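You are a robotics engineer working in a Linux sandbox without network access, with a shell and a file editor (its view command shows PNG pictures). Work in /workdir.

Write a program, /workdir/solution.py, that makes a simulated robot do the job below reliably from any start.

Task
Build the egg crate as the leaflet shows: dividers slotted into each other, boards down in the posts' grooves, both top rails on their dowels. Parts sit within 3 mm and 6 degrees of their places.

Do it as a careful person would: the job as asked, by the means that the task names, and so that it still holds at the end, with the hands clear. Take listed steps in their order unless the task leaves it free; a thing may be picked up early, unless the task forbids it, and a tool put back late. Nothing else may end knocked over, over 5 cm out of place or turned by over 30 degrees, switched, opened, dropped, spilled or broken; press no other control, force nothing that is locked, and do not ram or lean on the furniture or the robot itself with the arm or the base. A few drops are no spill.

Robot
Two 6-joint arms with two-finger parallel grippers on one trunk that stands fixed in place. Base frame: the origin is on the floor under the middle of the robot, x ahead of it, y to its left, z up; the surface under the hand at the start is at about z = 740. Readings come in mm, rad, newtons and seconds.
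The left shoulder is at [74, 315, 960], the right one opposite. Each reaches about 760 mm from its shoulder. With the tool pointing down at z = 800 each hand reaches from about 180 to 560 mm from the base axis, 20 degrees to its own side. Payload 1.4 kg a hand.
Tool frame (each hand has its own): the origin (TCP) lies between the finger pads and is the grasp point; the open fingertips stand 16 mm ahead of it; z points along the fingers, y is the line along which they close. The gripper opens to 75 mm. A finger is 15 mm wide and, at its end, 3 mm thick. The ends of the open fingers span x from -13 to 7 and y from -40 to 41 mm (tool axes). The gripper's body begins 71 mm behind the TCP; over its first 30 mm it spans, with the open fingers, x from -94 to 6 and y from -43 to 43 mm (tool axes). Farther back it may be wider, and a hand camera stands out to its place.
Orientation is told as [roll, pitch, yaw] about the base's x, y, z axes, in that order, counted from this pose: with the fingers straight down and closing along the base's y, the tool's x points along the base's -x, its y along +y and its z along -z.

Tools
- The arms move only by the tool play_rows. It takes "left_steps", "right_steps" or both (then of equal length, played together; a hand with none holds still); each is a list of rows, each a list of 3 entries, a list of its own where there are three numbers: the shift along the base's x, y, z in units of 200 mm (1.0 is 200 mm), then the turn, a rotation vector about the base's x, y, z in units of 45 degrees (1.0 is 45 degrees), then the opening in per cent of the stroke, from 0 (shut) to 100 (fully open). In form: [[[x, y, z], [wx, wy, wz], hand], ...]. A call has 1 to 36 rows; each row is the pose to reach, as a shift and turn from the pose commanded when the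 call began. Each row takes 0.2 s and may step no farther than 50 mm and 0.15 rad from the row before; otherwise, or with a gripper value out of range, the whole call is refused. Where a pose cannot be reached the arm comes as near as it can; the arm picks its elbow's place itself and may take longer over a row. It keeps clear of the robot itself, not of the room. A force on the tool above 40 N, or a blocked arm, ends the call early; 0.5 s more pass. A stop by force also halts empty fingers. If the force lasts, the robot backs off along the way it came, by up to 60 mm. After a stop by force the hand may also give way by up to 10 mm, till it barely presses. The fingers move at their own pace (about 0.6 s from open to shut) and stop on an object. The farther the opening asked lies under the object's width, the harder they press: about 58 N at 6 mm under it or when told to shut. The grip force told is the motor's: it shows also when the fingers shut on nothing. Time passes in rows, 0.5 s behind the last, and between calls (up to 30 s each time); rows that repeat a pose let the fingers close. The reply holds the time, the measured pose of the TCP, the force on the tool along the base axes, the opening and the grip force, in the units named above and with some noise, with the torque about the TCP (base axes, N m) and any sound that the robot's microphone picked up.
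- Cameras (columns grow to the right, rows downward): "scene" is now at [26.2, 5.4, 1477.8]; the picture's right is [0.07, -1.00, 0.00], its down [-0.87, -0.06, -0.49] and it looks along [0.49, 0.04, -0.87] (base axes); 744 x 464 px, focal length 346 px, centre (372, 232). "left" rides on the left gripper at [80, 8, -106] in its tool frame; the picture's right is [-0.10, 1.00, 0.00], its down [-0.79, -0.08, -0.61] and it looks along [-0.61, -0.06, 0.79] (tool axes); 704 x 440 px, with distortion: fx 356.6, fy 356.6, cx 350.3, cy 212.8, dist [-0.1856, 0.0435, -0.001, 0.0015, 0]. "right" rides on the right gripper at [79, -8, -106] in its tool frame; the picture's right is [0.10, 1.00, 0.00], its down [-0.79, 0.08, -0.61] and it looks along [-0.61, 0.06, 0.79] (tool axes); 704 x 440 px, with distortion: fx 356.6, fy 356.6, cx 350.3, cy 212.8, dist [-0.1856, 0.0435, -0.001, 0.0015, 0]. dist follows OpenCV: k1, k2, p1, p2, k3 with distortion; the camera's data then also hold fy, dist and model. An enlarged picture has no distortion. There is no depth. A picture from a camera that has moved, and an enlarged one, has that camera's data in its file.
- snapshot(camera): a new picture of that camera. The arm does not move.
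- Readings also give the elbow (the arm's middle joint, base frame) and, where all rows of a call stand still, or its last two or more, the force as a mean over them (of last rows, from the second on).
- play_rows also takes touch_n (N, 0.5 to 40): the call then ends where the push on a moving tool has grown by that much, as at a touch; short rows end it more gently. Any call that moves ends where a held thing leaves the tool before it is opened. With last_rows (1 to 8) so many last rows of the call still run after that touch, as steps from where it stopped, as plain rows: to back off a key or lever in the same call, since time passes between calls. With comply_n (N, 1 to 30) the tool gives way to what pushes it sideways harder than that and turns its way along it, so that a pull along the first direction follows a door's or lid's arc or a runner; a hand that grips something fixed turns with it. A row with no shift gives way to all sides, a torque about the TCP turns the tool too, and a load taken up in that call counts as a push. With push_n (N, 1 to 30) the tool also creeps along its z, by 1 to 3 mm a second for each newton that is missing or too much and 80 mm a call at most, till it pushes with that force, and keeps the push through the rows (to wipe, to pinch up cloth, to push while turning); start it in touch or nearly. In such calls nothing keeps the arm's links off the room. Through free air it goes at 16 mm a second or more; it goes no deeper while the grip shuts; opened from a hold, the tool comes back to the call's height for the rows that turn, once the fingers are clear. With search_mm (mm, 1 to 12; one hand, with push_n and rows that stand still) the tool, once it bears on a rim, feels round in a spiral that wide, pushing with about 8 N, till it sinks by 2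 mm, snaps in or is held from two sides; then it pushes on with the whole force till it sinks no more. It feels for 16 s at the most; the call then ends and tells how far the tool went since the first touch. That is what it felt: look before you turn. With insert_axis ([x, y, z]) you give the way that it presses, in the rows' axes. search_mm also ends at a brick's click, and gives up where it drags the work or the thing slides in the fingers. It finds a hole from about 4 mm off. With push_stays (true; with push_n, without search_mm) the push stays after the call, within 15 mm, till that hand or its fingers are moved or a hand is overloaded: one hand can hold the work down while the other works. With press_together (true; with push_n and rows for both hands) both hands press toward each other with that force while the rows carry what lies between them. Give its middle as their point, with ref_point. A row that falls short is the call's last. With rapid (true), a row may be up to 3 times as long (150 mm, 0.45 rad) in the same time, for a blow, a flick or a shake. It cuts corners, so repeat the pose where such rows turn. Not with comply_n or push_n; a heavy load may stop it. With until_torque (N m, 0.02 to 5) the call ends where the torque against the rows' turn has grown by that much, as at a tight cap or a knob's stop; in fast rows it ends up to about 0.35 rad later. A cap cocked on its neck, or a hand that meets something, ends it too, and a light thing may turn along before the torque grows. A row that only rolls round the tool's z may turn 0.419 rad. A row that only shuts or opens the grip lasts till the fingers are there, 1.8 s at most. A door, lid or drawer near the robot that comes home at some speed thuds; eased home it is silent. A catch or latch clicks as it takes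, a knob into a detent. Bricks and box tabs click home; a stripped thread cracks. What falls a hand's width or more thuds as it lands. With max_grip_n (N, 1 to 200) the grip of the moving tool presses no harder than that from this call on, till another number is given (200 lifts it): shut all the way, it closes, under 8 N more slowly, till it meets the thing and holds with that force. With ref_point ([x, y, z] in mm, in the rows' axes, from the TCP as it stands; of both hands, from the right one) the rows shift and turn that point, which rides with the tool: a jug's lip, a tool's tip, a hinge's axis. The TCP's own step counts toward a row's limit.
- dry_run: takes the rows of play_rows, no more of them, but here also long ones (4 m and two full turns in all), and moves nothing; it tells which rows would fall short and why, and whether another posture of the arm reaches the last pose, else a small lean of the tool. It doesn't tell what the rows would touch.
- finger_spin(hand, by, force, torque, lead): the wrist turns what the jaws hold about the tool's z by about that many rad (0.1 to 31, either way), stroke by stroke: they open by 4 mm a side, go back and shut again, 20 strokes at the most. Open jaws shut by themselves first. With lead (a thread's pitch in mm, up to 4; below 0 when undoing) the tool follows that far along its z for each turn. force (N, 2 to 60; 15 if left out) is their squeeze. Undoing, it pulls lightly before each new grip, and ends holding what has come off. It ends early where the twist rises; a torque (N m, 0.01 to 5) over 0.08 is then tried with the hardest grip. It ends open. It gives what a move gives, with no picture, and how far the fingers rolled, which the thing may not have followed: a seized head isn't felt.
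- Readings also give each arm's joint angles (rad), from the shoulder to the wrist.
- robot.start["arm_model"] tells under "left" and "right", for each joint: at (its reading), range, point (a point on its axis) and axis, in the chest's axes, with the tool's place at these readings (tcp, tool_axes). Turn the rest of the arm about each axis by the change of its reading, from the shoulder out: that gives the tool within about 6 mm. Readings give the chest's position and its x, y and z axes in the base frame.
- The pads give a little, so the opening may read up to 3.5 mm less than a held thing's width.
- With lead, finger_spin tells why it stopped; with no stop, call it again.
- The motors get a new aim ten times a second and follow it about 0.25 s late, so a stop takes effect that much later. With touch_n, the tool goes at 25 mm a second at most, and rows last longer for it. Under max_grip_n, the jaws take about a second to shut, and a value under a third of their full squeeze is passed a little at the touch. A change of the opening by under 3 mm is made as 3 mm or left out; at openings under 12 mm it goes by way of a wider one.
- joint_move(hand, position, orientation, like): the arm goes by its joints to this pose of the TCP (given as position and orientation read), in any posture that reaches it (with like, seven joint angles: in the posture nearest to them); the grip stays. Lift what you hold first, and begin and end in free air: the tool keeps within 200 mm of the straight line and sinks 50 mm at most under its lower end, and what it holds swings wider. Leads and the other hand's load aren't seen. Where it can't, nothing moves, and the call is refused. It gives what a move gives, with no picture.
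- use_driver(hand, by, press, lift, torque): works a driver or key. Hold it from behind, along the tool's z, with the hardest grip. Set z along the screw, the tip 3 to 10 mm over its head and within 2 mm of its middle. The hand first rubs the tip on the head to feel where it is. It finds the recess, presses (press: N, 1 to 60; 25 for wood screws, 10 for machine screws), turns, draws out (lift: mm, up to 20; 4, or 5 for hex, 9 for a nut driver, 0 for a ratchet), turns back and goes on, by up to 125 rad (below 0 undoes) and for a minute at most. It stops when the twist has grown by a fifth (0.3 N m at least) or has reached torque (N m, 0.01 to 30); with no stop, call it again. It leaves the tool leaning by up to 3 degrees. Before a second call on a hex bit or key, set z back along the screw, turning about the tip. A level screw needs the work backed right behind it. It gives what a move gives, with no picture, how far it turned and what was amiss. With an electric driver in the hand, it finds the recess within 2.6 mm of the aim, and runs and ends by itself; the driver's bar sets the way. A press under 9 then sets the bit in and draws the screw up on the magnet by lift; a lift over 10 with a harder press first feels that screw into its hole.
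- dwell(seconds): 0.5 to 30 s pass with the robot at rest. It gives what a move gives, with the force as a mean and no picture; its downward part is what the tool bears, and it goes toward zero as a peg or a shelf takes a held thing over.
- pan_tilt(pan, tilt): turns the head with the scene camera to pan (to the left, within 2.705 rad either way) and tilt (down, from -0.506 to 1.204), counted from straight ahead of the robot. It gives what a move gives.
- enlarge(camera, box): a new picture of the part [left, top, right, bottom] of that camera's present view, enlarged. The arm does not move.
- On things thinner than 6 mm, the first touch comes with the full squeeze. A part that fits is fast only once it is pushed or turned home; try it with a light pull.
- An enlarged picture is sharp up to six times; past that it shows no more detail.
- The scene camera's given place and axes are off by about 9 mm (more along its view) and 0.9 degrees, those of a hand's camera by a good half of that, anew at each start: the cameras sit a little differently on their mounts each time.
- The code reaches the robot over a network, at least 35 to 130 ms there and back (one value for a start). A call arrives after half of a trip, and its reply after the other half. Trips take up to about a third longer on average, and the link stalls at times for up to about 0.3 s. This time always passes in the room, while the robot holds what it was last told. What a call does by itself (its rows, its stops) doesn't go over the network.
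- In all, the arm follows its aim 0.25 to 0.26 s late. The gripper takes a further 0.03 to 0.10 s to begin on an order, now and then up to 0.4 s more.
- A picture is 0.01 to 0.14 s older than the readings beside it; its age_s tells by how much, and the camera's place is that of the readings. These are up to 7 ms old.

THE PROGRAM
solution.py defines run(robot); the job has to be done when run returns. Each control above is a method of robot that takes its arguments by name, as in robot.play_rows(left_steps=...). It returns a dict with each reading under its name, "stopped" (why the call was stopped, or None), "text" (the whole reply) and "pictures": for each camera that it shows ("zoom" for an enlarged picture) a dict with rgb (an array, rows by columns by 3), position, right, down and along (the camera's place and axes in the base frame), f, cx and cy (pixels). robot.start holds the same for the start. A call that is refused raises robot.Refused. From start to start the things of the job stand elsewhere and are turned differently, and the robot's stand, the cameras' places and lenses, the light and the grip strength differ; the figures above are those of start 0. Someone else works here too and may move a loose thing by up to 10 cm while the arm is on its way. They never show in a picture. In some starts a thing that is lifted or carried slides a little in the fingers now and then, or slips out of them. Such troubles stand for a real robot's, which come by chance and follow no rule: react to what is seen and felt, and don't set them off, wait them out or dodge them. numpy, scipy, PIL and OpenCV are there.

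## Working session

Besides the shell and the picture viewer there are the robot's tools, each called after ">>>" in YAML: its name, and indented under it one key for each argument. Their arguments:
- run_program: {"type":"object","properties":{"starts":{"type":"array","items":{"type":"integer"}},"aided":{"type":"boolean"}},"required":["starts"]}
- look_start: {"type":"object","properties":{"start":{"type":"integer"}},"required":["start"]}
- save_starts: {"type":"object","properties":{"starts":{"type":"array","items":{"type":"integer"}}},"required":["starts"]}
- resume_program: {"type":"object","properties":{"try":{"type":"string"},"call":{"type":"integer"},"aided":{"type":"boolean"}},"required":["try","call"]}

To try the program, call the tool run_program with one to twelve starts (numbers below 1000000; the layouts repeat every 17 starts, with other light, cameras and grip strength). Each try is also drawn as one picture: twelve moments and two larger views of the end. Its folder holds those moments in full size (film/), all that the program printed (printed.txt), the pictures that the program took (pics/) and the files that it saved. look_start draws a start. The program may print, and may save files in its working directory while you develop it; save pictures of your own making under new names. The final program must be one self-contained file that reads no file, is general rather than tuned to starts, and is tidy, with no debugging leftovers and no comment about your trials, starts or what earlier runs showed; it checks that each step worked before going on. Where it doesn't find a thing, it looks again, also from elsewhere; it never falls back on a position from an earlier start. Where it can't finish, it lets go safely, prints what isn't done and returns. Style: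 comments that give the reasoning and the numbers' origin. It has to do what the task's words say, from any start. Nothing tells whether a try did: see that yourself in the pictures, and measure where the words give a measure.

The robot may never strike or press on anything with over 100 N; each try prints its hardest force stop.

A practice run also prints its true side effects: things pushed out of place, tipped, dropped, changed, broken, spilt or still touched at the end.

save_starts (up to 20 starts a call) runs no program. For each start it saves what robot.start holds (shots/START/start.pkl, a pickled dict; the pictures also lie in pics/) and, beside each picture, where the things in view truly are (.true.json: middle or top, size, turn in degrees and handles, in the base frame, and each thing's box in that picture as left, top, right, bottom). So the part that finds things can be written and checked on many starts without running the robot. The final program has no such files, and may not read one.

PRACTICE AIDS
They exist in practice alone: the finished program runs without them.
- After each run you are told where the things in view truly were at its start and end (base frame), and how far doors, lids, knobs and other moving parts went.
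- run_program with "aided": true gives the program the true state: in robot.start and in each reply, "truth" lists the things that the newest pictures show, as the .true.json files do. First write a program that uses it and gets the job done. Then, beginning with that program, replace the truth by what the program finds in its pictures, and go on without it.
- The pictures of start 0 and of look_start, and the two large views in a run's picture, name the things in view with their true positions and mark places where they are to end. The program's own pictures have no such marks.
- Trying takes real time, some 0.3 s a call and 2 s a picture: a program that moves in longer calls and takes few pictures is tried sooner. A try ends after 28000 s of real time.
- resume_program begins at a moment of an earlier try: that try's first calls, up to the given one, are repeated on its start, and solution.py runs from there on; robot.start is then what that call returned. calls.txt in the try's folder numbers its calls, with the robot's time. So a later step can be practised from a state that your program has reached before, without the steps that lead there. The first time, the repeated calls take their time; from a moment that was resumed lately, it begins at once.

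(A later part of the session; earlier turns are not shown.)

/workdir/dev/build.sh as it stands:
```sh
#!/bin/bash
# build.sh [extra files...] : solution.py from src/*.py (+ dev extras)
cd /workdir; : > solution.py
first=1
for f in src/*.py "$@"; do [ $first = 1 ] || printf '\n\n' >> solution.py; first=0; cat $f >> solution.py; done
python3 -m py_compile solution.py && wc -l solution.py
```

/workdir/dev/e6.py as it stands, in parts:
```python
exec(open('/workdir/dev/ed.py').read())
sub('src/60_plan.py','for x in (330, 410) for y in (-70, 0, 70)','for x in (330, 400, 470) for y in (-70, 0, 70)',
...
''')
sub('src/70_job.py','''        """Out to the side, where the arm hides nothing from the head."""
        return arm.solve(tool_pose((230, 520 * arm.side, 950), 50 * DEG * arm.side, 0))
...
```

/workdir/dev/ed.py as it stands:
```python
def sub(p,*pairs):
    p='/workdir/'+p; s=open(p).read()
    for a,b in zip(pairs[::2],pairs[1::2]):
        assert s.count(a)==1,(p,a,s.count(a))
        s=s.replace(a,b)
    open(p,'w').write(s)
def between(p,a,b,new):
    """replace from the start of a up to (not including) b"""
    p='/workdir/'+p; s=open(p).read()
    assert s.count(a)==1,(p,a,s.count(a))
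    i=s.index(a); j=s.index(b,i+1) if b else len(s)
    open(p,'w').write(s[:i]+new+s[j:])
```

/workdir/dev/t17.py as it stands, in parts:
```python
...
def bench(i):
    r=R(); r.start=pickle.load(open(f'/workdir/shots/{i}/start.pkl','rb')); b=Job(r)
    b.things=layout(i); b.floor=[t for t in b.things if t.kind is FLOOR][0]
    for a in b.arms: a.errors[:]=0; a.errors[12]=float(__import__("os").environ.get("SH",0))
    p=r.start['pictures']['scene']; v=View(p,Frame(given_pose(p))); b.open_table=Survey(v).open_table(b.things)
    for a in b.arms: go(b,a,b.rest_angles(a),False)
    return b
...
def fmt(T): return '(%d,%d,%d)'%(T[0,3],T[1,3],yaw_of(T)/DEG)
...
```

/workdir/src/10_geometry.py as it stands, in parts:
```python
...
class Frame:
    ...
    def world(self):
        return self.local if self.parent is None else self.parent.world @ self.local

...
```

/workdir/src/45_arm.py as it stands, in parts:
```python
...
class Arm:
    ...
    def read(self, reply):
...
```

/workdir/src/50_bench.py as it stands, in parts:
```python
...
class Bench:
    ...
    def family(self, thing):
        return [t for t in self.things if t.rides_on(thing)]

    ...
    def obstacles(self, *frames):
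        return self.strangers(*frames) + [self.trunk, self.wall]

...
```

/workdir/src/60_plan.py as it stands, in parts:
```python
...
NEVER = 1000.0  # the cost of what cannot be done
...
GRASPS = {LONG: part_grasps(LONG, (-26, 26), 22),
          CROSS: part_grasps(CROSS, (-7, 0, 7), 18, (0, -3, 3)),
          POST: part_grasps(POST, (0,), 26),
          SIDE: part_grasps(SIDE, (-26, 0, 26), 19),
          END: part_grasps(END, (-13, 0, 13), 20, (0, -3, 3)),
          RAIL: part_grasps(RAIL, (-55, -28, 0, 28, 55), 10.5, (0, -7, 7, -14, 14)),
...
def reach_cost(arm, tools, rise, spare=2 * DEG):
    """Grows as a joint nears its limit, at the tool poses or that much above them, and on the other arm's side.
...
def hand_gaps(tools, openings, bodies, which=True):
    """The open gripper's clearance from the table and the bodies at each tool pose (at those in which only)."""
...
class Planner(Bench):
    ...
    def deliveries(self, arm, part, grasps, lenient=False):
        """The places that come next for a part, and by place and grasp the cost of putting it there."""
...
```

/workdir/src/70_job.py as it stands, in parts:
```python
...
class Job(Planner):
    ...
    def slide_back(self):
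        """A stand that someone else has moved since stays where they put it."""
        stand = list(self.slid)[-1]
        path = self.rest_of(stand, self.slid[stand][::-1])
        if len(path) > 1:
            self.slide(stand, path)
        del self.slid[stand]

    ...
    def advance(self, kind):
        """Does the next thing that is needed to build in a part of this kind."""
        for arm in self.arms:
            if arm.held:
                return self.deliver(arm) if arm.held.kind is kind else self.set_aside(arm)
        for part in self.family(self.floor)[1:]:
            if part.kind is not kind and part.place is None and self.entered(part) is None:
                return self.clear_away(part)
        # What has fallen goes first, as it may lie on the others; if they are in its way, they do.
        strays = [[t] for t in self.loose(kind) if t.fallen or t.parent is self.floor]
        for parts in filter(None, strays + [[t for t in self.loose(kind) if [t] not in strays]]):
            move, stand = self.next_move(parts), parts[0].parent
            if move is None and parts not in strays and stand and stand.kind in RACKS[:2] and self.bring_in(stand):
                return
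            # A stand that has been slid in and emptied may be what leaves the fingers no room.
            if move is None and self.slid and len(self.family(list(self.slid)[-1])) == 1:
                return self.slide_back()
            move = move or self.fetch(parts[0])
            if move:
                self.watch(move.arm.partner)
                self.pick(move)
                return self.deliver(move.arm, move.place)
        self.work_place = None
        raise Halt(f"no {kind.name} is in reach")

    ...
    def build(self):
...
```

```bash
cd /workdir; export OMP_NUM_THREADS=1; cat > dev/t38.py <<'E'
exec(open('/workdir/dev/t17.py').read().split("if __name__")[0])
_f=Job.fetch
def f(s,part):
    print('\nFETCH',part.name,fmt(part.world),[(t.name,fmt(t.world)) for t in s.things if t.parent is None])
    g=GRASPS[part.kind]
    for arm in s.arms:
        tools=part.world@g.take
        r=reach_cost(arm,tools,20); gaps=hand_gaps(tools,g.opening,s.obstacles(part))
        print(arm.name,'reach ok',(r<NEVER).sum(),'gap ok',(gaps>2).sum(),'both',((r<NEVER)&(gaps>2)).sum())
        pl,c=s.deliveries(arm,part,g); print('  deliver ok',(c.min(0)<NEVER).sum(),'all',((r<NEVER)&(gaps>2)&(c.min(0)<NEVER)).sum())
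    return _f(s,part)
Job.fetch=f
_p=Job.put_down
def p(s,arm,spot): print(' ->',fmt(spot),end=''); _p(s,arm,spot)
Job.put_down=p
for i in map(int,sys.argv[1:]):
    b=bench(i); print([(t.name,fmt(t.world)) for t in b.things if t.parent is None]); b.build(); print()
E
python3 dev/t38.py 13
```

```text
[('floor', '(467,25,94)'), ('top rail', '(373,-225,-89)'), ('top rail', '(701,-180,72)'), ('short stand', '(367,333,-109)'), ('long stand', '(500,-221,-83)'), ('post block', '(617,334,-100)')]
 to:r0.9 -> (440,-420,-150) fl:l0.0(440,40,135) lo:l0.4 lo:l0.3 cr:r0.5 cr:r0.5 cr:r0.5 po:l1.0 po:l0.8 po:l0.5 po:l1.0 si:l0.6 si:l0.4 en:r0.5 lo:r0.0(420,-241,-83) en:r0.8 to:r0.5 lo:r0.0(500,-221,-83)
FETCH top rail (701,-180,72) [('floor', '(440,40,135)'), ('top rail', '(701,-180,72)'), ('short stand', '(367,333,-109)'), ('long stand', '(500,-221,-83)'), ('post block', '(617,334,-100)')]
left reach ok 0 gap ok 550 both 0
  deliver ok 0 all 0
right reach ok 0 gap ok 550 both 0
  deliver ok 290 all 0
 to:r6.5/35
```

```bash
cd /workdir; export OMP_NUM_THREADS=1; cat > dev/e.py <<'E'
exec(open('/workdir/dev/ed.py').read())
sub('src/70_job.py',
'''            # A stand that has been slid in and emptied may be what leaves the fingers no room.
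            if move is None and self.slid and len(self.family(list(self.slid)[-1])) == 1:
                return self.slide_back()
''','')
E
python3 dev/e.py; cp src/*.py dev/bak/src_030/; dev/build.sh dev/hook.py
```

```text
2880 solution.py
```

>>> run_program:
  starts: [83,84,85,86,87,88,89,90,98,99,100,101]

```text
start 83: the program ran to its end; ended at 1437 s after 1393 calls; force stops 0; side effects: none; picture: runs/030_start83/film.png
truly, at the start (base frame, mm): egg crate floor middle [304.0, 22.0, 754.0], turned 0.0 degrees; corner post middle [534.0, 347.0, 790.0], turned -163.0 degrees; corner post middle [551.0, 291.0, 790.0], turned 107.0 degrees; corner post middle [568.0, 236.0, 790.0], turned -163.0 degrees; corner post middle [585.0, 180.0, 790.0], turned 107.0 degrees; long divider middle [263.0, 298.0, 773.0], turned -84.0 degrees; long side board middle [339.0, 306.0, 782.0], turned -84.0 degrees; end board middle [514.0, -250.0, 782.0], turned -114.0 degrees; top rail middle [201.0, -326.0, 747.0], turned 88.0 degrees; long divider middle [301.0, 302.0, 773.0], turned -84.0 degrees; long side board middle [377.0, 309.0, 782.0], turned -84.0 degrees; end board middle [548.0, -265.0, 782.0], turned -114.0 degrees; top rail middle [312.0, -320.0, 747.0], turned 90.0 degrees; cross divider middle [409.0, -204.0, 773.0], turned -114.0 degrees; cross divider middle [444.0, -219.0, 773.0], turned -114.0 degrees; cross divider middle [479.0, -234.0, 773.0], turned -114.0 degrees
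truly, at the end (base frame, mm): egg crate floor middle [364.0, 29.0, 754.0], turned -14.0 degrees; corner post middle [243.0, -22.0, 792.0], turned -14.0 degrees; corner post middle [281.0, 132.0, 792.0], turned -104.0 degrees; corner post middle [485.0, 80.0, 792.0], turned 165.0 degrees; corner post middle [447.0, -73.0, 792.0], turned 78.0 degrees; long divider middle [371.0, 54.0, 783.0], turned -14.0 degrees; long side board middle [383.0, 106.0, 792.0], turned -14.0 degrees; end board middle [262.0, 55.0, 792.0], turned -104.0 degrees; top rail middle [262.0, 55.0, 835.0], turned 76.0 degrees; long divider middle [358.0, 3.0, 783.0], turned -14.0 degrees; long side board middle [344.0, -48.0, 792.0], turned -14.0 degrees; end board middle [465.0, 4.0, 792.0], turned -104.0 degrees; top rail middle [466.0, 4.0, 835.0], turned -104.0 degrees; cross divider middle [365.0, 29.0, 783.0], turned -104.0 degrees; cross divider middle [415.0, 16.0, 783.0], turned -103.0 degrees; cross divider middle [314.0, 41.0, 783.0], turned -104.0 degrees
The crate is built.

start 84: the program ran to its end; ended at 1442 s after 1437 calls; force stops 0; side effects: none; picture: runs/030_start84/film.png
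truly, at the start (base frame, mm): egg crate floor middle [531.0, 50.0, 754.0], turned 138.0 degrees; corner post middle [652.0, 444.0, 790.0], turned 157.0 degrees; corner post middle [607.0, 337.0, 790.0], turned 157.0 degrees; corner post middle [585.0, 283.0, 790.0], turned 67.0 degrees; long divider middle [314.0, 386.0, 773.0], turned -105.0 degrees; long side board middle [388.0, 366.0, 782.0], turned -105.0 degrees; end board middle [572.0, -247.0, 782.0], turned -106.0 degrees; top rail middle [285.0, -231.0, 747.0], turned -95.0 degrees; long divider middle [351.0, 376.0, 773.0], turned -105.0 degrees; long side board middle [425.0, 357.0, 782.0], turned -105.0 degrees; end board middle [608.0, -257.0, 782.0], turned -106.0 degrees; top rail middle [362.0, -296.0, 747.0], turned -104.0 degrees; cross divider middle [462.0, -216.0, 773.0], turned -106.0 degrees; cross divider middle [499.0, -226.0, 773.0], turned -106.0 degrees; cross divider middle [535.0, -236.0, 773.0], turned -106.0 degrees; short slotted stand middle [370.0, 371.0, 751.0], turned -105.0 degrees
truly, at the end (base frame, mm): egg crate floor middle [415.0, 20.0, 754.0], turned 135.0 degrees; corner post middle [397.0, 150.0, 792.0], turned -135.0 degrees; corner post middle [433.0, -110.0, 792.0], turned 45.0 degrees; corner post middle [545.0, 2.0, 792.0], turned 134.0 degrees; corner post middle [284.0, 38.0, 792.0], turned -45.0 degrees; long divider middle [397.0, 1.0, 783.0], turned 135.0 degrees; long side board middle [358.0, -36.0, 792.0], turned 135.0 degrees; end board middle [340.0, 94.0, 792.0], turned -135.0 degrees; top rail middle [489.0, -54.0, 835.0], turned -135.0 degrees; long divider middle [433.0, 38.0, 783.0], turned 135.0 degrees; long side board middle [471.0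, 76.0, 792.0], turned 135.0 degrees; end board middle [488.0, -55.0, 792.0], turned -135.0 degrees; top rail middle [341.0, 94.0, 835.0], turned -135.0 degrees; cross divider middle [415.0, 20.0, 783.0], turned -135.0 degrees; cross divider middle [451.0, -17.0, 783.0], turned -135.0 degrees; cross divider middle [378.0, 57.0, 783.0], turned -135.0 degrees
The crate is built.

start 85: the program ran to its end; ended at 2025 s after 1719 calls; force stops 0; side effects: none; picture: runs/030_start85/film.png
truly, at the start (base frame, mm): egg crate floor middle [575.0, 7.0, 754.0], turned -137.0 degrees; corner post middle [679.0, 398.0, 790.0], turned 162.0 degrees; corner post middle [660.0, 343.0, 790.0], turned 72.0 degrees; corner post middle [642.0, 288.0, 790.0], turned 162.0 degrees; corner post middle [624.0, 233.0, 790.0], turned 72.0 degrees; long divider middle [355.0, 359.0, 773.0], turned -113.0 degrees; long side board middle [425.0, 330.0, 782.0], turned -113.0 degrees; end board middle [550.0, -244.0, 782.0], turned -81.0 degrees; top rail middle [376.0, -256.0, 747.0], turned -87.0 degrees; long divider middle [390.0, 345.0, 773.0], turned -113.0 degrees; long side board middle [460.0, 315.0, 782.0], turned -113.0 degrees; end board middle [588.0, -238.0, 782.0], turned -81.0 degrees; top rail middle [347.0, 20.0, 747.0], turned -68.0 degrees; cross divider middle [437.0, -262.0, 773.0], turned -81.0 degrees; cross divider middle [475.0, -256.0, 773.0], turned -81.0 degrees; cross divider middle [512.0, -250.0, 773.0], turned -81.0 degrees
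truly, at the end (base frame, mm): egg crate floor middle [473.0, -2.0, 754.0], turned 136.0 degrees; corner post middle [603.0, -19.0, 792.0], turned 135.0 degrees; corner post middle [493.0, -132.0, 792.0], turned 45.0 degrees; corner post middle [453.0, 128.0, 792.0], turned -134.0 degrees; corner post middle [342.0, 15.0, 792.0], turned -45.0 degrees; long divider middle [455.0, -21.0, 783.0], turned 135.0 degrees; long side board middle [417.0, -58.0, 792.0], turned 135.0 degrees; end board middle [398.0, 72.0, 792.0], turned 46.0 degrees; top rail middle [548.0, -75.0, 835.0], turned -134.0 degrees; long divider middle [492.0, 16.0, 783.0], turned 135.0 degrees; long side board middle [528.0, 55.0, 792.0], turned 136.0 degrees; end board middle [548.0, -76.0, 792.0], turned -134.0 degrees; top rail middle [397.0, 71.0, 835.0], turned -134.0 degrees; cross divider middle [473.0, -2.0, 783.0], turned 46.0 degrees; cross divider middle [510.0, -39.0, 783.0], turned 46.0 degrees; cross divider middle [436.0, 35.0, 783.0], turned 46.0 degrees
Trouble: the long stand is not where it was
Trouble: the top rail is not where it was
Trouble: no top rail is in reach
The crate is built.

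start 86: the program ran to its end; ended at 2141 s after 1994 calls; force stops 0; side effects: none; picture: runs/030_start86/film.png
truly, at the start (base frame, mm): egg crate floor middle [464.0, 64.0, 754.0], turned -176.0 degrees; corner post middle [661.0, 332.0, 790.0], turned -179.0 degrees; corner post middle [662.0, 274.0, 790.0], turned 91.0 degrees; corner post middle [663.0, 216.0, 790.0], turned -179.0 degrees; corner post middle [664.0, 158.0, 790.0], turned 91.0 degrees; long divider middle [340.0, 406.0, 773.0], turned -99.0 degrees; long side board middle [415.0, 394.0, 782.0], turned -99.0 degrees; end board middle [568.0, -164.0, 782.0], turned -100.0 degrees; top rail middle [275.0, -157.0, 747.0], turned -90.0 degrees; long divider middle [378.0, 400.0, 773.0], turned -99.0 degrees; long side board middle [453.0, 388.0, 782.0], turned -99.0 degrees; end board middle [606.0, -170.0, 782.0], turned -100.0 degrees; top rail middle [343.0, -205.0, 747.0], turned -76.0 degrees; cross divider middle [456.0, -143.0, 773.0], turned -100.0 degrees; cross divider middle [494.0, -150.0, 773.0], turned -100.0 degrees; cross divider middle [531.0, -157.0, 773.0], turned -100.0 degrees
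truly, at the end (base frame, mm): egg crate floor middle [427.0, 90.0, 754.0], turned 152.0 degrees; corner post middle [371.0, 209.0, 792.0], turned -115.0 degrees; corner post middle [483.0, -29.0, 792.0], turned 63.0 degrees; corner post middle [557.0, 112.0, 792.0], turned 152.0 degrees; corner post middle [297.0, 69.0, 792.0], turned -28.0 degrees; long divider middle [416.0, 67.0, 783.0], turned 152.0 degrees; long side board middle [390.0, 20.0, 792.0], turned 152.0 degrees; end board middle [334.0, 138.0, 792.0], turned -118.0 degrees; top rail middle [521.0, 41.0, 835.0], turned -118.0 degrees; long divider middle [440.0, 113.0, 783.0], turned 152.0 degrees; long side board middle [464.0, 161.0, 792.0], turned 152.0 degrees; end board middle [520.0, 42.0, 792.0], turned -118.0 degrees; top rail middle [334.0, 139.0, 835.0], turned -118.0 degrees; cross divider middle [381.0, 114.0, 783.0], turned -118.0 degrees; cross divider middle [428.0, 90.0, 783.0], turned -118.0 degrees; cross divider middle [473.0, 66.0, 783.0], turned -118.0 degrees
Trouble: the fingers closed to 0.0 mm on the floor
Trouble: the fingers closed to 0.0 mm on the floor
Trouble: the fingers closed to 0.0 mm on the floor
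Trouble: the fingers closed to 0.0 mm on the floor
Trouble: the fingers closed to 0.0 mm on the floor
Trouble: the fingers closed to 0.0 mm on the floor
The crate is built.

start 87: the program ran to its end; ended at 1379 s after 1300 calls; force stops 0; side effects: none; picture: runs/030_start87/film.png
truly, at the start (base frame, mm): egg crate floor middle [577.0, 64.0, 754.0], turned 3.0 degrees; corner post middle [661.0, 496.0, 790.0], turned 167.0 degrees; corner post middle [648.0, 440.0, 790.0], turned 77.0 degrees; corner post middle [635.0, 383.0, 790.0], turned 167.0 degrees; corner post middle [622.0, 327.0, 790.0], turned 77.0 degrees; long divider middle [395.0, 267.0, 773.0], turned -52.0 degrees; long side board middle [455.0, 313.0, 782.0], turned -52.0 degrees; end board middle [524.0, -188.0, 782.0], turned -57.0 degrees; top rail middle [360.0, 76.0, 747.0], turned 69.0 degrees; long divider middle [425.0, 290.0, 773.0], turned -52.0 degrees; long side board middle [485.0, 337.0, 782.0], turned -52.0 degrees; end board middle [556.0, -168.0, 782.0], turned -57.0 degrees; top rail middle [340.0, -225.0, 747.0], turned 86.0 degrees; cross divider middle [429.0, -250.0, 773.0], turned -57.0 degrees; cross divider middle [460.0, -230.0, 773.0], turned -57.0 degrees; cross divider middle [492.0, -209.0, 773.0], turned -57.0 degrees
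truly, at the end (base frame, mm): egg crate floor middle [458.0, 63.0, 754.0], turned -13.0 degrees; corner post middle [579.0, 115.0, 792.0], turned 166.0 degrees; corner post middle [542.0, -39.0, 792.0], turned 77.0 degrees; corner post middle [374.0, 164.0, 792.0], turned -103.0 degrees; corner post middle [337.0, 10.0, 792.0], turned -14.0 degrees; long divider middle [465.0, 88.0, 783.0], turned -14.0 degrees; long side board middle [476.0, 139.0, 792.0], turned -13.0 degrees; end board middle [356.0, 86.0, 792.0], turned 76.0 degrees; top rail middle [356.0, 87.0, 835.0], turned 76.0 degrees; long divider middle [453.0, 37.0, 783.0], turned -14.0 degrees; long side board middle [439.0, -15.0, 792.0], turned -14.0 degrees; end board middle [560.0, 37.0, 792.0], turned 77.0 degrees; top rail middle [561.0, 37.0, 835.0], turned 77.0 degrees; cross divider middle [459.0, 62.0, 783.0], turned 77.0 degrees; cross divider middle [509.0, 50.0, 783.0], turned 77.0 degrees; cross divider middle [408.0, 74.0, 783.0], turned 77.0 degrees
The crate is built.

start 88: the program ran to its end; ended at 1889 s after 1804 calls; force stops 0; side effects: none; picture: runs/030_start88/film.png
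truly, at the start (base frame, mm): egg crate floor middle [529.0, 49.0, 754.0], turned -85.0 degrees; corner post middle [597.0, 432.0, 790.0], turned -169.0 degrees; corner post middle [609.0, 375.0, 790.0], turned 101.0 degrees; corner post middle [620.0, 319.0, 790.0], turned -169.0 degrees; corner post middle [632.0, 262.0, 790.0], turned 101.0 degrees; long divider middle [352.0, 315.0, 773.0], turned -67.0 degrees; long side board middle [422.0, 344.0, 782.0], turned -67.0 degrees; end board middle [544.0, -259.0, 782.0], turned -72.0 degrees; top rail middle [303.0, -23.0, 747.0], turned 79.0 degrees; long divider middle [387.0, 329.0, 773.0], turned -67.0 degrees; long side board middle [457.0, 358.0, 782.0], turned -67.0 degrees; end board middle [580.0, -247.0, 782.0], turned -72.0 degrees; top rail middle [329.0, -240.0, 747.0], turned -89.0 degrees; cross divider middle [435.0, -293.0, 773.0], turned -72.0 degrees; cross divider middle [471.0, -282.0, 773.0], turned -72.0 degrees; cross divider middle [507.0, -270.0, 773.0], turned -72.0 degrees
truly, at the end (base frame, mm): egg crate floor middle [422.0, 29.0, 754.0], turned -46.0 degrees; corner post middle [552.0, 9.0, 792.0], turned 135.0 degrees; corner post middle [292.0, 49.0, 792.0], turned -46.0 degrees; corner post middle [406.0, 159.0, 792.0], turned -134.0 degrees; corner post middle [439.0, -102.0, 792.0], turned 44.0 degrees; long divider middle [442.0, 47.0, 783.0], turned -46.0 degrees; long side board middle [479.0, 84.0, 792.0], turned -46.0 degrees; end board middle [496.0, -47.0, 792.0], turned 44.0 degrees; top rail middle [496.0, -47.0, 835.0], turned 44.0 degrees; long divider middle [404.0, 11.0, 783.0], turned -46.0 degrees; long side board middle [365.0, -26.0, 792.0], turned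 -46.0 degrees; end board middle [349.0, 103.0, 792.0], turned 44.0 degrees; top rail middle [349.0, 104.0, 835.0], turned -136.0 degrees; cross divider middle [422.0, 29.0, 783.0], turned 44.0 degrees; cross divider middle [459.0, -9.0, 783.0], turned 44.0 degrees; cross divider middle [386.0, 66.0, 783.0], turned 44.0 degrees
The crate is built.

start 89: the program ran to its end; ended at 1424 s after 1363 calls; force stops 0; side effects: none; picture: runs/030_start89/film.png
truly, at the start (base frame, mm): egg crate floor middle [451.0, -65.0, 754.0], turned 9.0 degrees; corner post middle [530.0, 286.0, 790.0], turned -150.0 degrees; corner post middle [559.0, 236.0, 790.0], turned 120.0 degrees; corner post middle [588.0, 185.0, 790.0], turned -150.0 degrees; corner post middle [617.0, 135.0, 790.0], turned 120.0 degrees; long divider middle [295.0, 298.0, 773.0], turned -87.0 degrees; long side board middle [371.0, 301.0, 782.0], turned -87.0 degrees; end board middle [498.0, -374.0, 782.0], turned -115.0 degrees; top rail middle [231.0, -287.0, 747.0], turned -102.0 degrees; long divider middle [333.0, 300.0, 773.0], turned -87.0 degrees; long side board middle [409.0, 303.0, 782.0], turned -87.0 degrees; end board middle [533.0, -390.0, 782.0], turned -115.0 degrees; top rail middle [307.0, -321.0, 747.0], turned -94.0 degrees; cross divider middle [395.0, -327.0, 773.0], turned -115.0 degrees; cross divider middle [429.0, -343.0, 773.0], turned -115.0 degrees; cross divider middle [464.0, -358.0, 773.0], turned -115.0 degrees
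truly, at the end (base frame, mm): egg crate floor middle [379.0, 15.0, 754.0], turned -45.0 degrees; corner post middle [361.0, 145.0, 792.0], turned -134.0 degrees; corner post middle [249.0, 34.0, 792.0], turned -46.0 degrees; corner post middle [509.0, -4.0, 792.0], turned 135.0 degrees; corner post middle [397.0, -115.0, 792.0], turned 45.0 degrees; long divider middle [361.0, -4.0, 783.0], turned -45.0 degrees; long side board middle [322.0, -40.0, 792.0], turned -45.0 degrees; end board middle [305.0, 89.0, 792.0], turned -135.0 degrees; top rail middle [453.0, -59.0, 835.0], turned -135.0 degrees; long divider middle [398.0, 33.0, 783.0], turned -45.0 degrees; long side board middle [435.0, 71.0, 792.0], turned -45.0 degrees; end board middle [453.0, -60.0, 792.0], turned -135.0 degrees; top rail middle [305.0, 89.0, 835.0], turned 45.0 degrees; cross divider middle [379.0, 15.0, 783.0], turned -135.0 degrees; cross divider middle [342.0, 52.0, 783.0], turned -135.0 degrees; cross divider middle [416.0, -22.0, 783.0], turned -135.0 degrees
The crate is built.

start 90: the program ran to its end; ended at 1571 s after 1455 calls; force stops 0; side effects: none; picture: runs/030_start90/film.png
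truly, at the start (base frame, mm): egg crate floor middle [555.0, 32.0, 754.0], turned 174.0 degrees; corner post middle [619.0, 408.0, 790.0], turned 149.0 degrees; corner post middle [589.0, 358.0, 790.0], turned 59.0 degrees; corner post middle [560.0, 308.0, 790.0], turned 149.0 degrees; corner post middle [530.0, 258.0, 790.0], turned 59.0 degrees; long divider middle [335.0, 344.0, 773.0], turned -99.0 degrees; long side board middle [410.0, 332.0, 782.0], turned -99.0 degrees; end board middle [545.0, -238.0, 782.0], turned -83.0 degrees; top rail middle [332.0, 22.0, 747.0], turned -58.0 degrees; long divider middle [373.0, 338.0, 773.0], turned -99.0 degrees; long side board middle [448.0, 326.0, 782.0], turned -99.0 degrees; end board middle [583.0, -233.0, 782.0], turned -83.0 degrees; top rail middle [312.0, -299.0, 747.0], turned 130.0 degrees; cross divider middle [432.0, -252.0, 773.0], turned -83.0 degrees; cross divider middle [470.0, -247.0, 773.0], turned -83.0 degrees; cross divider middle [507.0, -243.0, 773.0], turned -83.0 degrees
truly, at the end (base frame, mm): egg crate floor middle [406.0, 2.0, 754.0], turned 121.0 degrees; corner post middle [528.0, -48.0, 792.0], turned 121.0 degrees; corner post middle [392.0, -129.0, 792.0], turned 31.0 degrees; corner post middle [420.0, 133.0, 792.0], turned -149.0 degrees; corner post middle [284.0, 52.0, 792.0], turned -59.0 degrees; long divider middle [429.0, 16.0, 783.0], turned 121.0 degrees; long side board middle [474.0, 43.0, 792.0], turned 121.0 degrees; end board middle [460.0, -88.0, 792.0], turned -149.0 degrees; top rail middle [460.0, -88.0, 835.0], turned -149.0 degrees; long divider middle [384.0, -11.0, 783.0], turned 121.0 degrees; long side board middle [337.0, -38.0, 792.0], turned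 121.0 degrees; end board middle [352.0, 93.0, 792.0], turned -149.0 degrees; top rail middle [352.0, 93.0, 835.0], turned -149.0 degrees; cross divider middle [406.0, 2.0, 783.0], turned 31.0 degrees; cross divider middle [432.0, -42.0, 783.0], turned 31.0 degrees; cross divider middle [379.0, 47.0, 783.0], turned 31.0 degrees
solution.py:630: RuntimeWarning: overflow encountered in square
  near = 1 / (1 + (view.distances[way, v, u] / blur) ** 2)
The crate is built.

start 98: the program ran to its end; ended at 2551 s after 1879 calls; force stops 0; side effects: none; picture: runs/030_start98/film.png
truly, at the start (base frame, mm): egg crate floor middle [467.0, 25.0, 754.0], turned 94.0 degrees; corner post middle [632.0, 420.0, 790.0], turned 170.0 degrees; corner post middle [622.0, 363.0, 790.0], turned 80.0 degrees; corner post middle [612.0, 306.0, 790.0], turned 170.0 degrees; corner post middle [602.0, 249.0, 790.0], turned 80.0 degrees; long divider middle [313.0, 351.0, 773.0], turned -109.0 degrees; long side board middle [385.0, 327.0, 782.0], turned -109.0 degrees; end board middle [538.0, -217.0, 782.0], turned -83.0 degrees; top rail middle [373.0, -225.0, 747.0], turned -89.0 degrees; long divider middle [349.0, 339.0, 773.0], turned -109.0 degrees; long side board middle [421.0, 315.0, 782.0], turned -109.0 degrees; end board middle [576.0, -212.0, 782.0], turned -83.0 degrees; top rail middle [700.0, -180.0, 747.0], turned 72.0 degrees; cross divider middle [425.0, -231.0, 773.0], turned -83.0 degrees; cross divider middle [463.0, -226.0, 773.0], turned -83.0 degrees; cross divider middle [501.0, -221.0, 773.0], turned -83.0 degrees
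truly, at the end (base frame, mm): egg crate floor middle [409.0, 16.0, 754.0], turned 121.0 degrees; corner post middle [531.0, -34.0, 792.0], turned 121.0 degrees; corner post middle [395.0, -115.0, 792.0], turned 31.0 degrees; corner post middle [423.0, 147.0, 792.0], turned -148.0 degrees; corner post middle [287.0, 66.0, 792.0], turned -59.0 degrees; long divider middle [386.0, 3.0, 783.0], turned 121.0 degrees; long side board middle [341.0, -25.0, 792.0], turned 121.0 degrees; end board middle [355.0, 106.0, 792.0], turned -149.0 degrees; top rail middle [354.0, 106.0, 835.0], turned -149.0 degrees; long divider middle [431.0, 30.0, 783.0], turned 121.0 degrees; long side board middle [477.0, 56.0, 792.0], turned 121.0 degrees; end board middle [462.0, -74.0, 792.0], turned 31.0 degrees; top rail middle [464.0, -74.0, 835.0], turned 31.0 degrees; cross divider middle [435.0, -29.0, 783.0], turned -149.0 degrees; cross divider middle [382.0, 61.0, 783.0], turned 31.0 degrees; cross divider middle [409.0, 16.0, 783.0], turned -149.0 degrees
Trouble: the top rail is not where it was
Trouble: the top rail is not where it was
Trouble: the top rail is not where it was
Trouble: the top rail is not where it was
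Trouble: the top rail could not be found
The right arm stopped: stopped in row 26 (right hand): the arm was blocked (hand on something outside); the commanded pose is now the measured one
Trouble: the top rail is not where it was
The crate is built.

start 99: the program ran to its end; ended at 1941 s after 1796 calls; force stops 0; side effects: none; picture: runs/030_start99/film.png
truly, at the start (base frame, mm): egg crate floor middle [475.0, 48.0, 754.0], turned 32.0 degrees; corner post middle [561.0, 463.0, 790.0], turned -172.0 degrees; corner post middle [569.0, 406.0, 790.0], turned 98.0 degrees; corner post middle [584.0, 291.0, 790.0], turned 98.0 degrees; long divider middle [277.0, 377.0, 773.0], turned -71.0 degrees; long side board middle [348.0, 402.0, 782.0], turned -71.0 degrees; end board middle [611.0, -202.0, 782.0], turned -85.0 degrees; top rail middle [256.0, -200.0, 747.0], turned 88.0 degrees; long divider middle [313.0, 389.0, 773.0], turned -71.0 degrees; long side board middle [384.0, 414.0, 782.0], turned -71.0 degrees; end board middle [648.0, -198.0, 782.0], turned -85.0 degrees; top rail middle [412.0, -323.0, 747.0], turned 99.0 degrees; cross divider middle [497.0, -211.0, 773.0], turned -85.0 degrees; cross divider middle [535.0, -208.0, 773.0], turned -85.0 degrees; cross divider middle [573.0, -205.0, 773.0], turned -85.0 degrees; short slotted stand middle [330.0, 396.0, 751.0], turned -71.0 degrees
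truly, at the end (base frame, mm): egg crate floor middle [382.0, 23.0, 754.0], turned -47.0 degrees; corner post middle [512.0, 1.0, 792.0], turned 132.0 degrees; corner post middle [253.0, 45.0, 792.0], turned -47.0 degrees; corner post middle [367.0, 153.0, 792.0], turned -135.0 degrees; corner post middle [396.0, -108.0, 792.0], turned 43.0 degrees; long divider middle [364.0, 5.0, 783.0], turned -47.0 degrees; long side board middle [325.0, -31.0, 792.0], turned -47.0 degrees; end board middle [310.0, 99.0, 792.0], turned -137.0 degrees; top rail middle [454.0, -53.0, 835.0], turned 43.0 degrees; long divider middle [401.0, 41.0, 783.0], turned -47.0 degrees; long side board middle [439.0, 78.0, 792.0], turned -47.0 degrees; end board middle [453.0, -53.0, 792.0], turned -137.0 degrees; top rail middle [310.0, 99.0, 835.0], turned -137.0 degrees; cross divider middle [382.0, 23.0, 783.0], turned -136.0 degrees; cross divider middle [346.0, 60.0, 783.0], turned -136.0 degrees; cross divider middle [418.0, -15.0, 783.0], turned -136.0 degrees
The right arm stopped: stopped in row 5 (right hand): the held thing left the tool; the commanded pose is now the measured one
Trouble: a part has slipped out of the fingers
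Trouble: the long stand is not where it was
The crate is built.

start 100: the program ran to its end; ended at 1606 s after 1443 calls; force stops 0; side effects: none; picture: runs/030_start100/film.png
truly, at the start (base frame, mm): egg crate floor middle [304.0, 22.0, 754.0], turned 0.0 degrees; corner post middle [534.0, 347.0, 790.0], turned -163.0 degrees; corner post middle [551.0, 291.0, 790.0], turned 107.0 degrees; corner post middle [568.0, 236.0, 790.0], turned -163.0 degrees; corner post middle [585.0, 180.0, 790.0], turned 107.0 degrees; long divider middle [263.0, 298.0, 773.0], turned -84.0 degrees; long side board middle [339.0, 306.0, 782.0], turned -84.0 degrees; end board middle [514.0, -250.0, 782.0], turned -114.0 degrees; top rail middle [201.0, -326.0, 747.0], turned 88.0 degrees; long divider middle [301.0, 302.0, 773.0], turned -84.0 degrees; long side board middle [377.0, 309.0, 782.0], turned -84.0 degrees; end board middle [548.0, -265.0, 782.0], turned -114.0 degrees; top rail middle [312.0, -320.0, 747.0], turned 90.0 degrees; cross divider middle [409.0, -204.0, 773.0], turned -114.0 degrees; cross divider middle [444.0, -219.0, 773.0], turned -114.0 degrees; cross divider middle [479.0, -234.0, 773.0], turned -114.0 degrees
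truly, at the end (base frame, mm): egg crate floor middle [345.0, 1.0, 754.0], turned -1.0 degrees; corner post middle [241.0, 82.0, 792.0], turned -90.0 degrees; corner post middle [238.0, -76.0, 792.0], turned -1.0 degrees; corner post middle [451.0, 78.0, 792.0], turned 178.0 degrees; corner post middle [448.0, -80.0, 792.0], turned 89.0 degrees; long divider middle [345.0, 27.0, 783.0], turned -1.0 degrees; long side board middle [345.0, 81.0, 792.0], turned -1.0 degrees; end board middle [239.0, 2.0, 792.0], turned -91.0 degrees; top rail middle [240.0, 4.0, 835.0], turned -91.0 degrees; long divider middle [345.0, -25.0, 783.0], turned -1.0 degrees; long side board middle [343.0, -78.0, 792.0], turned -1.0 degrees; end board middle [449.0, -1.0, 792.0], turned -91.0 degrees; top rail middle [450.0, -1.0, 835.0], turned -91.0 degrees; cross divider middle [345.0, 1.0, 783.0], turned -90.0 degrees; cross divider middle [292.0, 2.0, 783.0], turned -90.0 degrees; cross divider middle [396.0, 0.0, 783.0], turned -91.0 degrees
The right arm stopped: it would meet the robot
Trouble: the right arm met something on its way
The right arm stopped: it would meet the robot
Trouble: the right arm met something on its way
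The right arm stopped: it would meet the robot
The crate is built.

start 101: the program ran to its end; ended at 1271 s after 1234 calls; force stops 0; side effects: none; picture: runs/030_start101/film.png
truly, at the start (base frame, mm): egg crate floor middle [531.0, 50.0, 754.0], turned 138.0 degrees; corner post middle [652.0, 444.0, 790.0], turned 157.0 degrees; corner post middle [630.0, 390.0, 790.0], turned 67.0 degrees; corner post middle [607.0, 337.0, 790.0], turned 157.0 degrees; corner post middle [585.0, 283.0, 790.0], turned 67.0 degrees; long divider middle [314.0, 386.0, 773.0], turned -105.0 degrees; long side board middle [388.0, 366.0, 782.0], turned -105.0 degrees; end board middle [572.0, -247.0, 782.0], turned -106.0 degrees; top rail middle [285.0, -231.0, 747.0], turned -95.0 degrees; long divider middle [351.0, 376.0, 773.0], turned -105.0 degrees; long side board middle [425.0, 357.0, 782.0], turned -105.0 degrees; end board middle [608.0, -257.0, 782.0], turned -106.0 degrees; top rail middle [362.0, -296.0, 747.0], turned -104.0 degrees; cross divider middle [462.0, -216.0, 773.0], turned -106.0 degrees; cross divider middle [499.0, -226.0, 773.0], turned -106.0 degrees; cross divider middle [535.0, -236.0, 773.0], turned -106.0 degrees
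truly, at the end (base frame, mm): egg crate floor middle [417.0, 28.0, 754.0], turned 136.0 degrees; corner post middle [396.0, 157.0, 792.0], turned -134.0 degrees; corner post middle [437.0, -102.0, 792.0], turned 46.0 degrees; corner post middle [547.0, 12.0, 792.0], turned 136.0 degrees; corner post middle [286.0, 44.0, 792.0], turned -44.0 degrees; long divider middle [435.0, 46.0, 783.0], turned 136.0 degrees; long side board middle [471.0, 85.0, 792.0], turned 136.0 degrees; end board middle [492.0, -45.0, 792.0], turned -134.0 degrees; top rail middle [492.0, -45.0, 835.0], turned -134.0 degrees; long divider middle [399.0, 9.0, 783.0], turned 136.0 degrees; long side board middle [361.0, -29.0, 792.0], turned 136.0 degrees; end board middle [341.0, 101.0, 792.0], turned -134.0 degrees; top rail middle [341.0, 100.0, 835.0], turned -134.0 degrees; cross divider middle [379.0, 64.0, 783.0], turned -134.0 degrees; cross divider middle [417.0, 27.0, 783.0], turned -134.0 degrees; cross divider middle [455.0, -9.0, 783.0], turned -134.0 degrees
The crate is built.
```

```bash
cd /workdir; cat dev/ev.py; python3 dev/ev.py 030/86 0 420 | cut -c1-230 | head -70; grep -h "posts" runs/030_start*/log.txt | grep -c WEDGED
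```

```text
import sys,re,glob
# ev.py run/start [from_call to_call]: event summary
for a in [x for x in sys.argv[1:] if '/' in x]:
    rng=[int(x) for x in sys.argv[1:] if '/' not in x]+[0,99999][len([x for x in sys.argv[1:] if '/' not in x]):]
    print('==',a); out=''
    for l in open(glob.glob('/workdir/runs/'+a.replace('/','_start'))[0]+'/log.txt'):
        m=re.match(r' *(\d+) +([\d.]+) +(.*)',l)
        if not m: continue
        c,t,r=int(m[1]),m[2],m[3]
        if not rng[0]<=c<=rng[1]: continue
        def sh(s): return re.sub(r'\b0\.','.',re.sub(r'-?\b0\.0\b','0',s))
        if r.startswith('pick'): out+=f'\n{c} {r}:'
        elif r.startswith('look#'):
            n=re.match(r'look#(\d+)',r)[1]
            if 'AT' in r: out+=f' #{n}'+sh(r.split('AT')[1])
            lo=[s for s in re.findall(r'\d+/(0\.\d+)',r) if float(s)<.55]
            if lo: out+=f' (#{n} low {min(lo)})'
        elif r.startswith('settle'):
            m=re.search(r'(\d+) pulses -> ([\d.inf]+)',r)
            if int(m[1])>5: out+=f' <{m[1]}p {m[2]}>'
        elif r.startswith('insert') and 'RAISED' not in r: out+=' |I'
        elif r.startswith('swing'): out+=' v'
        elif r.startswith('let_go'): out+=' |L'
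        elif r.startswith('gripped'): out+=' '+r.split(' q')[0][8:]
        elif r.startswith('seek'): out+=' {'+sh(r[11:])+'}'
        elif r.split()[0] in('thread','lowered','grip','watch','park','insert','prepare','find_kit','kit','fingers','left','right') and 'RAISED' not in r: pass
        else: out+=f'\n  !{c} '+r[:200]
    print(out)
== 030/86
 {long stand [-9.6 17.0 0 0 0 .7]} {long stand [10.5 -10.5 -.1 0 0 1.5]}
  !25 slide floor 
  !37 grip RAISED Halt the fingers closed to 0.0 mm on the floor
  !37 recover  |L
  !44 take_stock 
  !51 slide floor 
  !64 grip RAISED Halt the fingers closed to 0.0 mm on the floor
  !64 recover  |L
  !71 take_stock 
  !78 slide floor 
  !90 grip RAISED Halt the fingers closed to 0.0 mm on the floor
  !90 recover  |L
  !97 take_stock 
  !104 slide floor 
  !119 grip RAISED Halt the fingers closed to 0.0 mm on the floor
  !119 recover  |L
  !126 take_stock 
  !133 slide floor 
  !149 grip RAISED Halt the fingers closed to 0.0 mm on the floor
  !149 recover  |L
  !157 take_stock 
  !164 slide floor 
  !179 grip RAISED Halt the fingers closed to 0.0 mm on the floor
  !179 recover  |L
  !186 take_stock 
  !193 slide floor  23.6 w24 d8 cost 0.8
  !206 drag right floor [456.2 55.0 3.7] 12 {hand [.3 .2 .6 .7 -.1 .7]}
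  !224 dragged [417.3 82.3 -28.7] goal [420.0 80.0 -30.0] |L {floor [3.6 0 0 0 0 0]}
232 pick long divider: 2.8 w4 d22 cost 0.3 {long divider [-.2 3.7 3.4 .1 1.3 .2]} |I {long divider [0 0 -2.2 -.1 -.2 .1]} #76[-.5 -1.2 25.1 -.6 -.8 .1] #77[-2.0 0 13.9 -.2 .4 0] v #78[2.1 -.5 5.1 -.4 -.8 0] #79[-2.0 0 3.2 -.4 -.1 
  !288 seat long divider OK [-0.9 0.1 0.3 -0.3 0.0 -0.0]
288 pick long divider: 2.8 w4 d22 cost 0.3 {long divider [3.6 2.2 6.3 .6 -.4 -.2]} |I {long divider [0 .3 -1.9 .1 -.1 -.1]} #87[-.6 -2.7 20.9 .2 0 .5] #88[-2.0 0 13.1 -.1 .6 0] v #89[1.4 0 6.2 -.1 -.3 -.1] #90[-2.7 -.7 4.5 -.3 .3 
  !345 seat long divider OK [-0.5 0.2 0.2 0.3 0.0 0.2]
349 pick cross divider: 3.0 w4 d18 cost 1.3 |I #100[6.4 .6 63.8 -.7 -1.6 1.1]
  !376 leans [0.0 0.4 0.1 0.9] ends [0, 1] plumb 24.0 #101[-2.0 .5 53.5 -.4 .3 .3]
  !384 leans [0.1 0.5 0.1 1.0] ends [0, 1] plumb 24.0 #102[-.6 .8 52.8 -.2 0 .6]
  !388 leans [0.1 0.5 0.2 1.0] ends [0, 1] plumb 24.0 v #103[1.4 0 45.9 -.2 -.4 .6]
  !393 leans [0.2 0.4 0.2 0.8] ends [0, 1] plumb 24.0 #104[-1.2 2.2 26.8 .2 .2 .4]
  !399 leans [-0.4 0.5 -0.7 1.0] ends [0, 1] plumb 24.0 v #105[.9 1.4 21.2 0 -.4 .4]
  !403 leans [0.4 0.8 0.0 1.1] ends [0, 1] plumb 24.0 #106[-.7 .8 2.6 -.1 .2 -.6]
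  !410 leans [-0.1 1.5 -0.5 0.9] ends [0, 1] plumb 24.0 v #107[.1 .5 .1 -.2 0 -.6]
  !414 leans [-0.1 1.5 -0.5 0.8] ends [0, 1] plumb 24.0 |L #108[0 .5 .1 -.2 0 -.6]
34
```

```bash
cd /workdir; grep -n "" runs/030_start86/log.txt | sed -n 1,200p | cut -c1-210 | awk 'NR>=18 && NR<=62'
```

```text
18:  25   52.4  slide floor 
19:  25   52.4   park right
20:  25   52.4   grip left floor 
21:  30   61.9    look#7 1.0s 719/0.87 906/0.84 hand[4.7 -1.2 2.7 -0.1 -0.2 0.1] floor 596/0.95[-0.4 -0.1 0.0] @[456.2 55.1 3.7] z802.8
22:  31   64.5    settle [0.9 0.4 1.3 -0.2 0.2 -0.0] 0 pulses -> 0.52 [0.9 0.4 1.3 -0.2 0.2 -0.0]
23:  33   64.5    look#8 0.2s 656/0.88 902/0.87 hand[0.0 -0.1 -0.1 0.0 -0.1 0.1] floor 591/0.96[-0.0 0.0 0.0] @[456.2 55.1 3.7] z787.8
24:  34   66.6    settle [0.8 0.5 -1.0 -0.3 0.1 0.1] 0 pulses -> 0.40 [0.8 0.5 -1.0 -0.3 0.1 0.1]
25:  36   66.6    look#9 0.3s 592/0.88 908/0.85 hand[-0.1 -0.2 0.2 0.0 -0.0 0.0] floor 596/0.96[0.0 -0.0 -0.0] @[456.2 55.1 3.7] z777.3
26:  36   66.6    settle [0.8 0.3 -0.8 -0.2 0.1 0.1] 0 pulses -> 0.64 [0.8 0.3 -0.8 -0.2 0.1 0.1]
27:  37   68.4   grip RAISED Halt the fingers closed to 0.0 mm on the floor
28:  37   68.4  recover 
29:  39   70.8   let_go left
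30:  43   76.3   park left
31:  44   80.4   park right
32:  44   80.4   take_stock 
33:  46   80.4    look#10 0.1s 1125/0.87 floor 567/0.96[-0.0 -0.1 -0.0] @[456.2 55.0 3.7] z949.1
34:  47   80.4    look#11 0.0s 1195/0.80 short 1195/0.80[1.2 0.1 0.0] @[391.4 388.3 -99.8] z949.1
35:  48   80.4    look#12 0.1s 1159/0.78 long  1001/0.75[-0.1 0.1 0.1] @[520.9 -166.5 -100.8] z949.1
36:  49   80.4    look#13 0.0s 1058/0.96 post  981/0.96[-0.3 0.5 0.0] @[655.8 233.7 -89.5] z949.1
37:  50   80.4    look#14 0.1s 494/0.94 top r 254/0.93[-0.7 0.1 0.0] @[265.1 -164.7 89.6] z949.1
38:  51   80.4    look#15 0.1s 555/0.92 top r 254/0.94[0.0 0.0 -0.0] @[332.8 -213.1 103.5] z949.1
39:  51   80.4  slide floor 
40:  51   80.4   park right
41:  51   80.4   grip left floor 
42:  56   91.7    look#16 0.6s 932/0.82 660/0.82 hand[-4.3 0.1 0.6 0.0 0.0 -0.1] floor 448/0.93[0.0 0.0 -0.0] @[456.2 55.2 3.7] z806.1
43:  57   94.2    settle [-0.0 -0.7 0.8 0.1 0.2 0.1] 0 pulses -> 0.43 [-0.0 -0.7 0.8 0.1 0.2 0.1]
44:  59   94.2    look#17 0.5s 905/0.81 705/0.82 hand[-0.5 0.3 0.5 -0.1 -0.1 -0.1] floor 472/0.96[-0.0 0.0 -0.0] @[456.2 55.2 3.7] z788.8
45:  60   96.5    settle [1.0 -0.8 0.7 0.0 -0.0 -0.0] 0 pulses -> 0.52 [1.0 -0.8 0.7 0.0 -0.0 -0.0]
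46:  62   96.5    look#18 0.3s 899/0.79 703/0.83 hand[0.4 -0.5 -0.1 0.0 0.0 0.1] floor 473/0.94[0.0 0.1 0.1] @[456.2 55.3 3.7] z776.8
47:  63   98.2    settle [1.5 -1.4 0.7 0.1 0.0 0.1] 1 pulses -> 0.89 [0.4 -0.3 1.1 -0.4 -0.3 0.2]
48:  64   99.4   grip RAISED Halt the fingers closed to 0.0 mm on the floor
49:  64   99.4  recover 
50:  66  101.9   let_go left
51:  70  107.4   park left
52:  71  111.9   park right
53:  71  111.9   take_stock 
54:  73  111.9    look#19 0.3s 1124/0.88 floor 567/0.95[-0.0 -0.3 -0.0] @[456.2 55.0 3.7] z950.1
55:  74  111.9    look#20 0.1s 1195/0.79 short 1195/0.79[0.0 0.0 -0.0] @[391.4 388.3 -99.8] z950.1
56:  75  111.9    look#21 0.1s 1159/0.78 long  1001/0.76[-0.1 0.1 0.1] @[520.9 -166.4 -100.8] z950.1
57:  76  111.9    look#22 0.1s 1058/0.96 post  981/0.96[-0.1 0.1 -0.1] @[655.8 233.7 -89.5] z950.1
58:  77  111.9    look#23 0.0s 494/0.93 top r 254/0.91[-0.0 0.0 0.0] @[265.1 -164.7 89.7] z950.1
59:  78  111.9    look#24 0.1s 555/0.92 top r 254/0.95[0.0 -0.0 -0.0] @[332.8 -213.1 103.5] z950.1
60:  78  111.9  slide floor 
61:  78  111.9   park right
62:  78  111.9   grip left floor 
```

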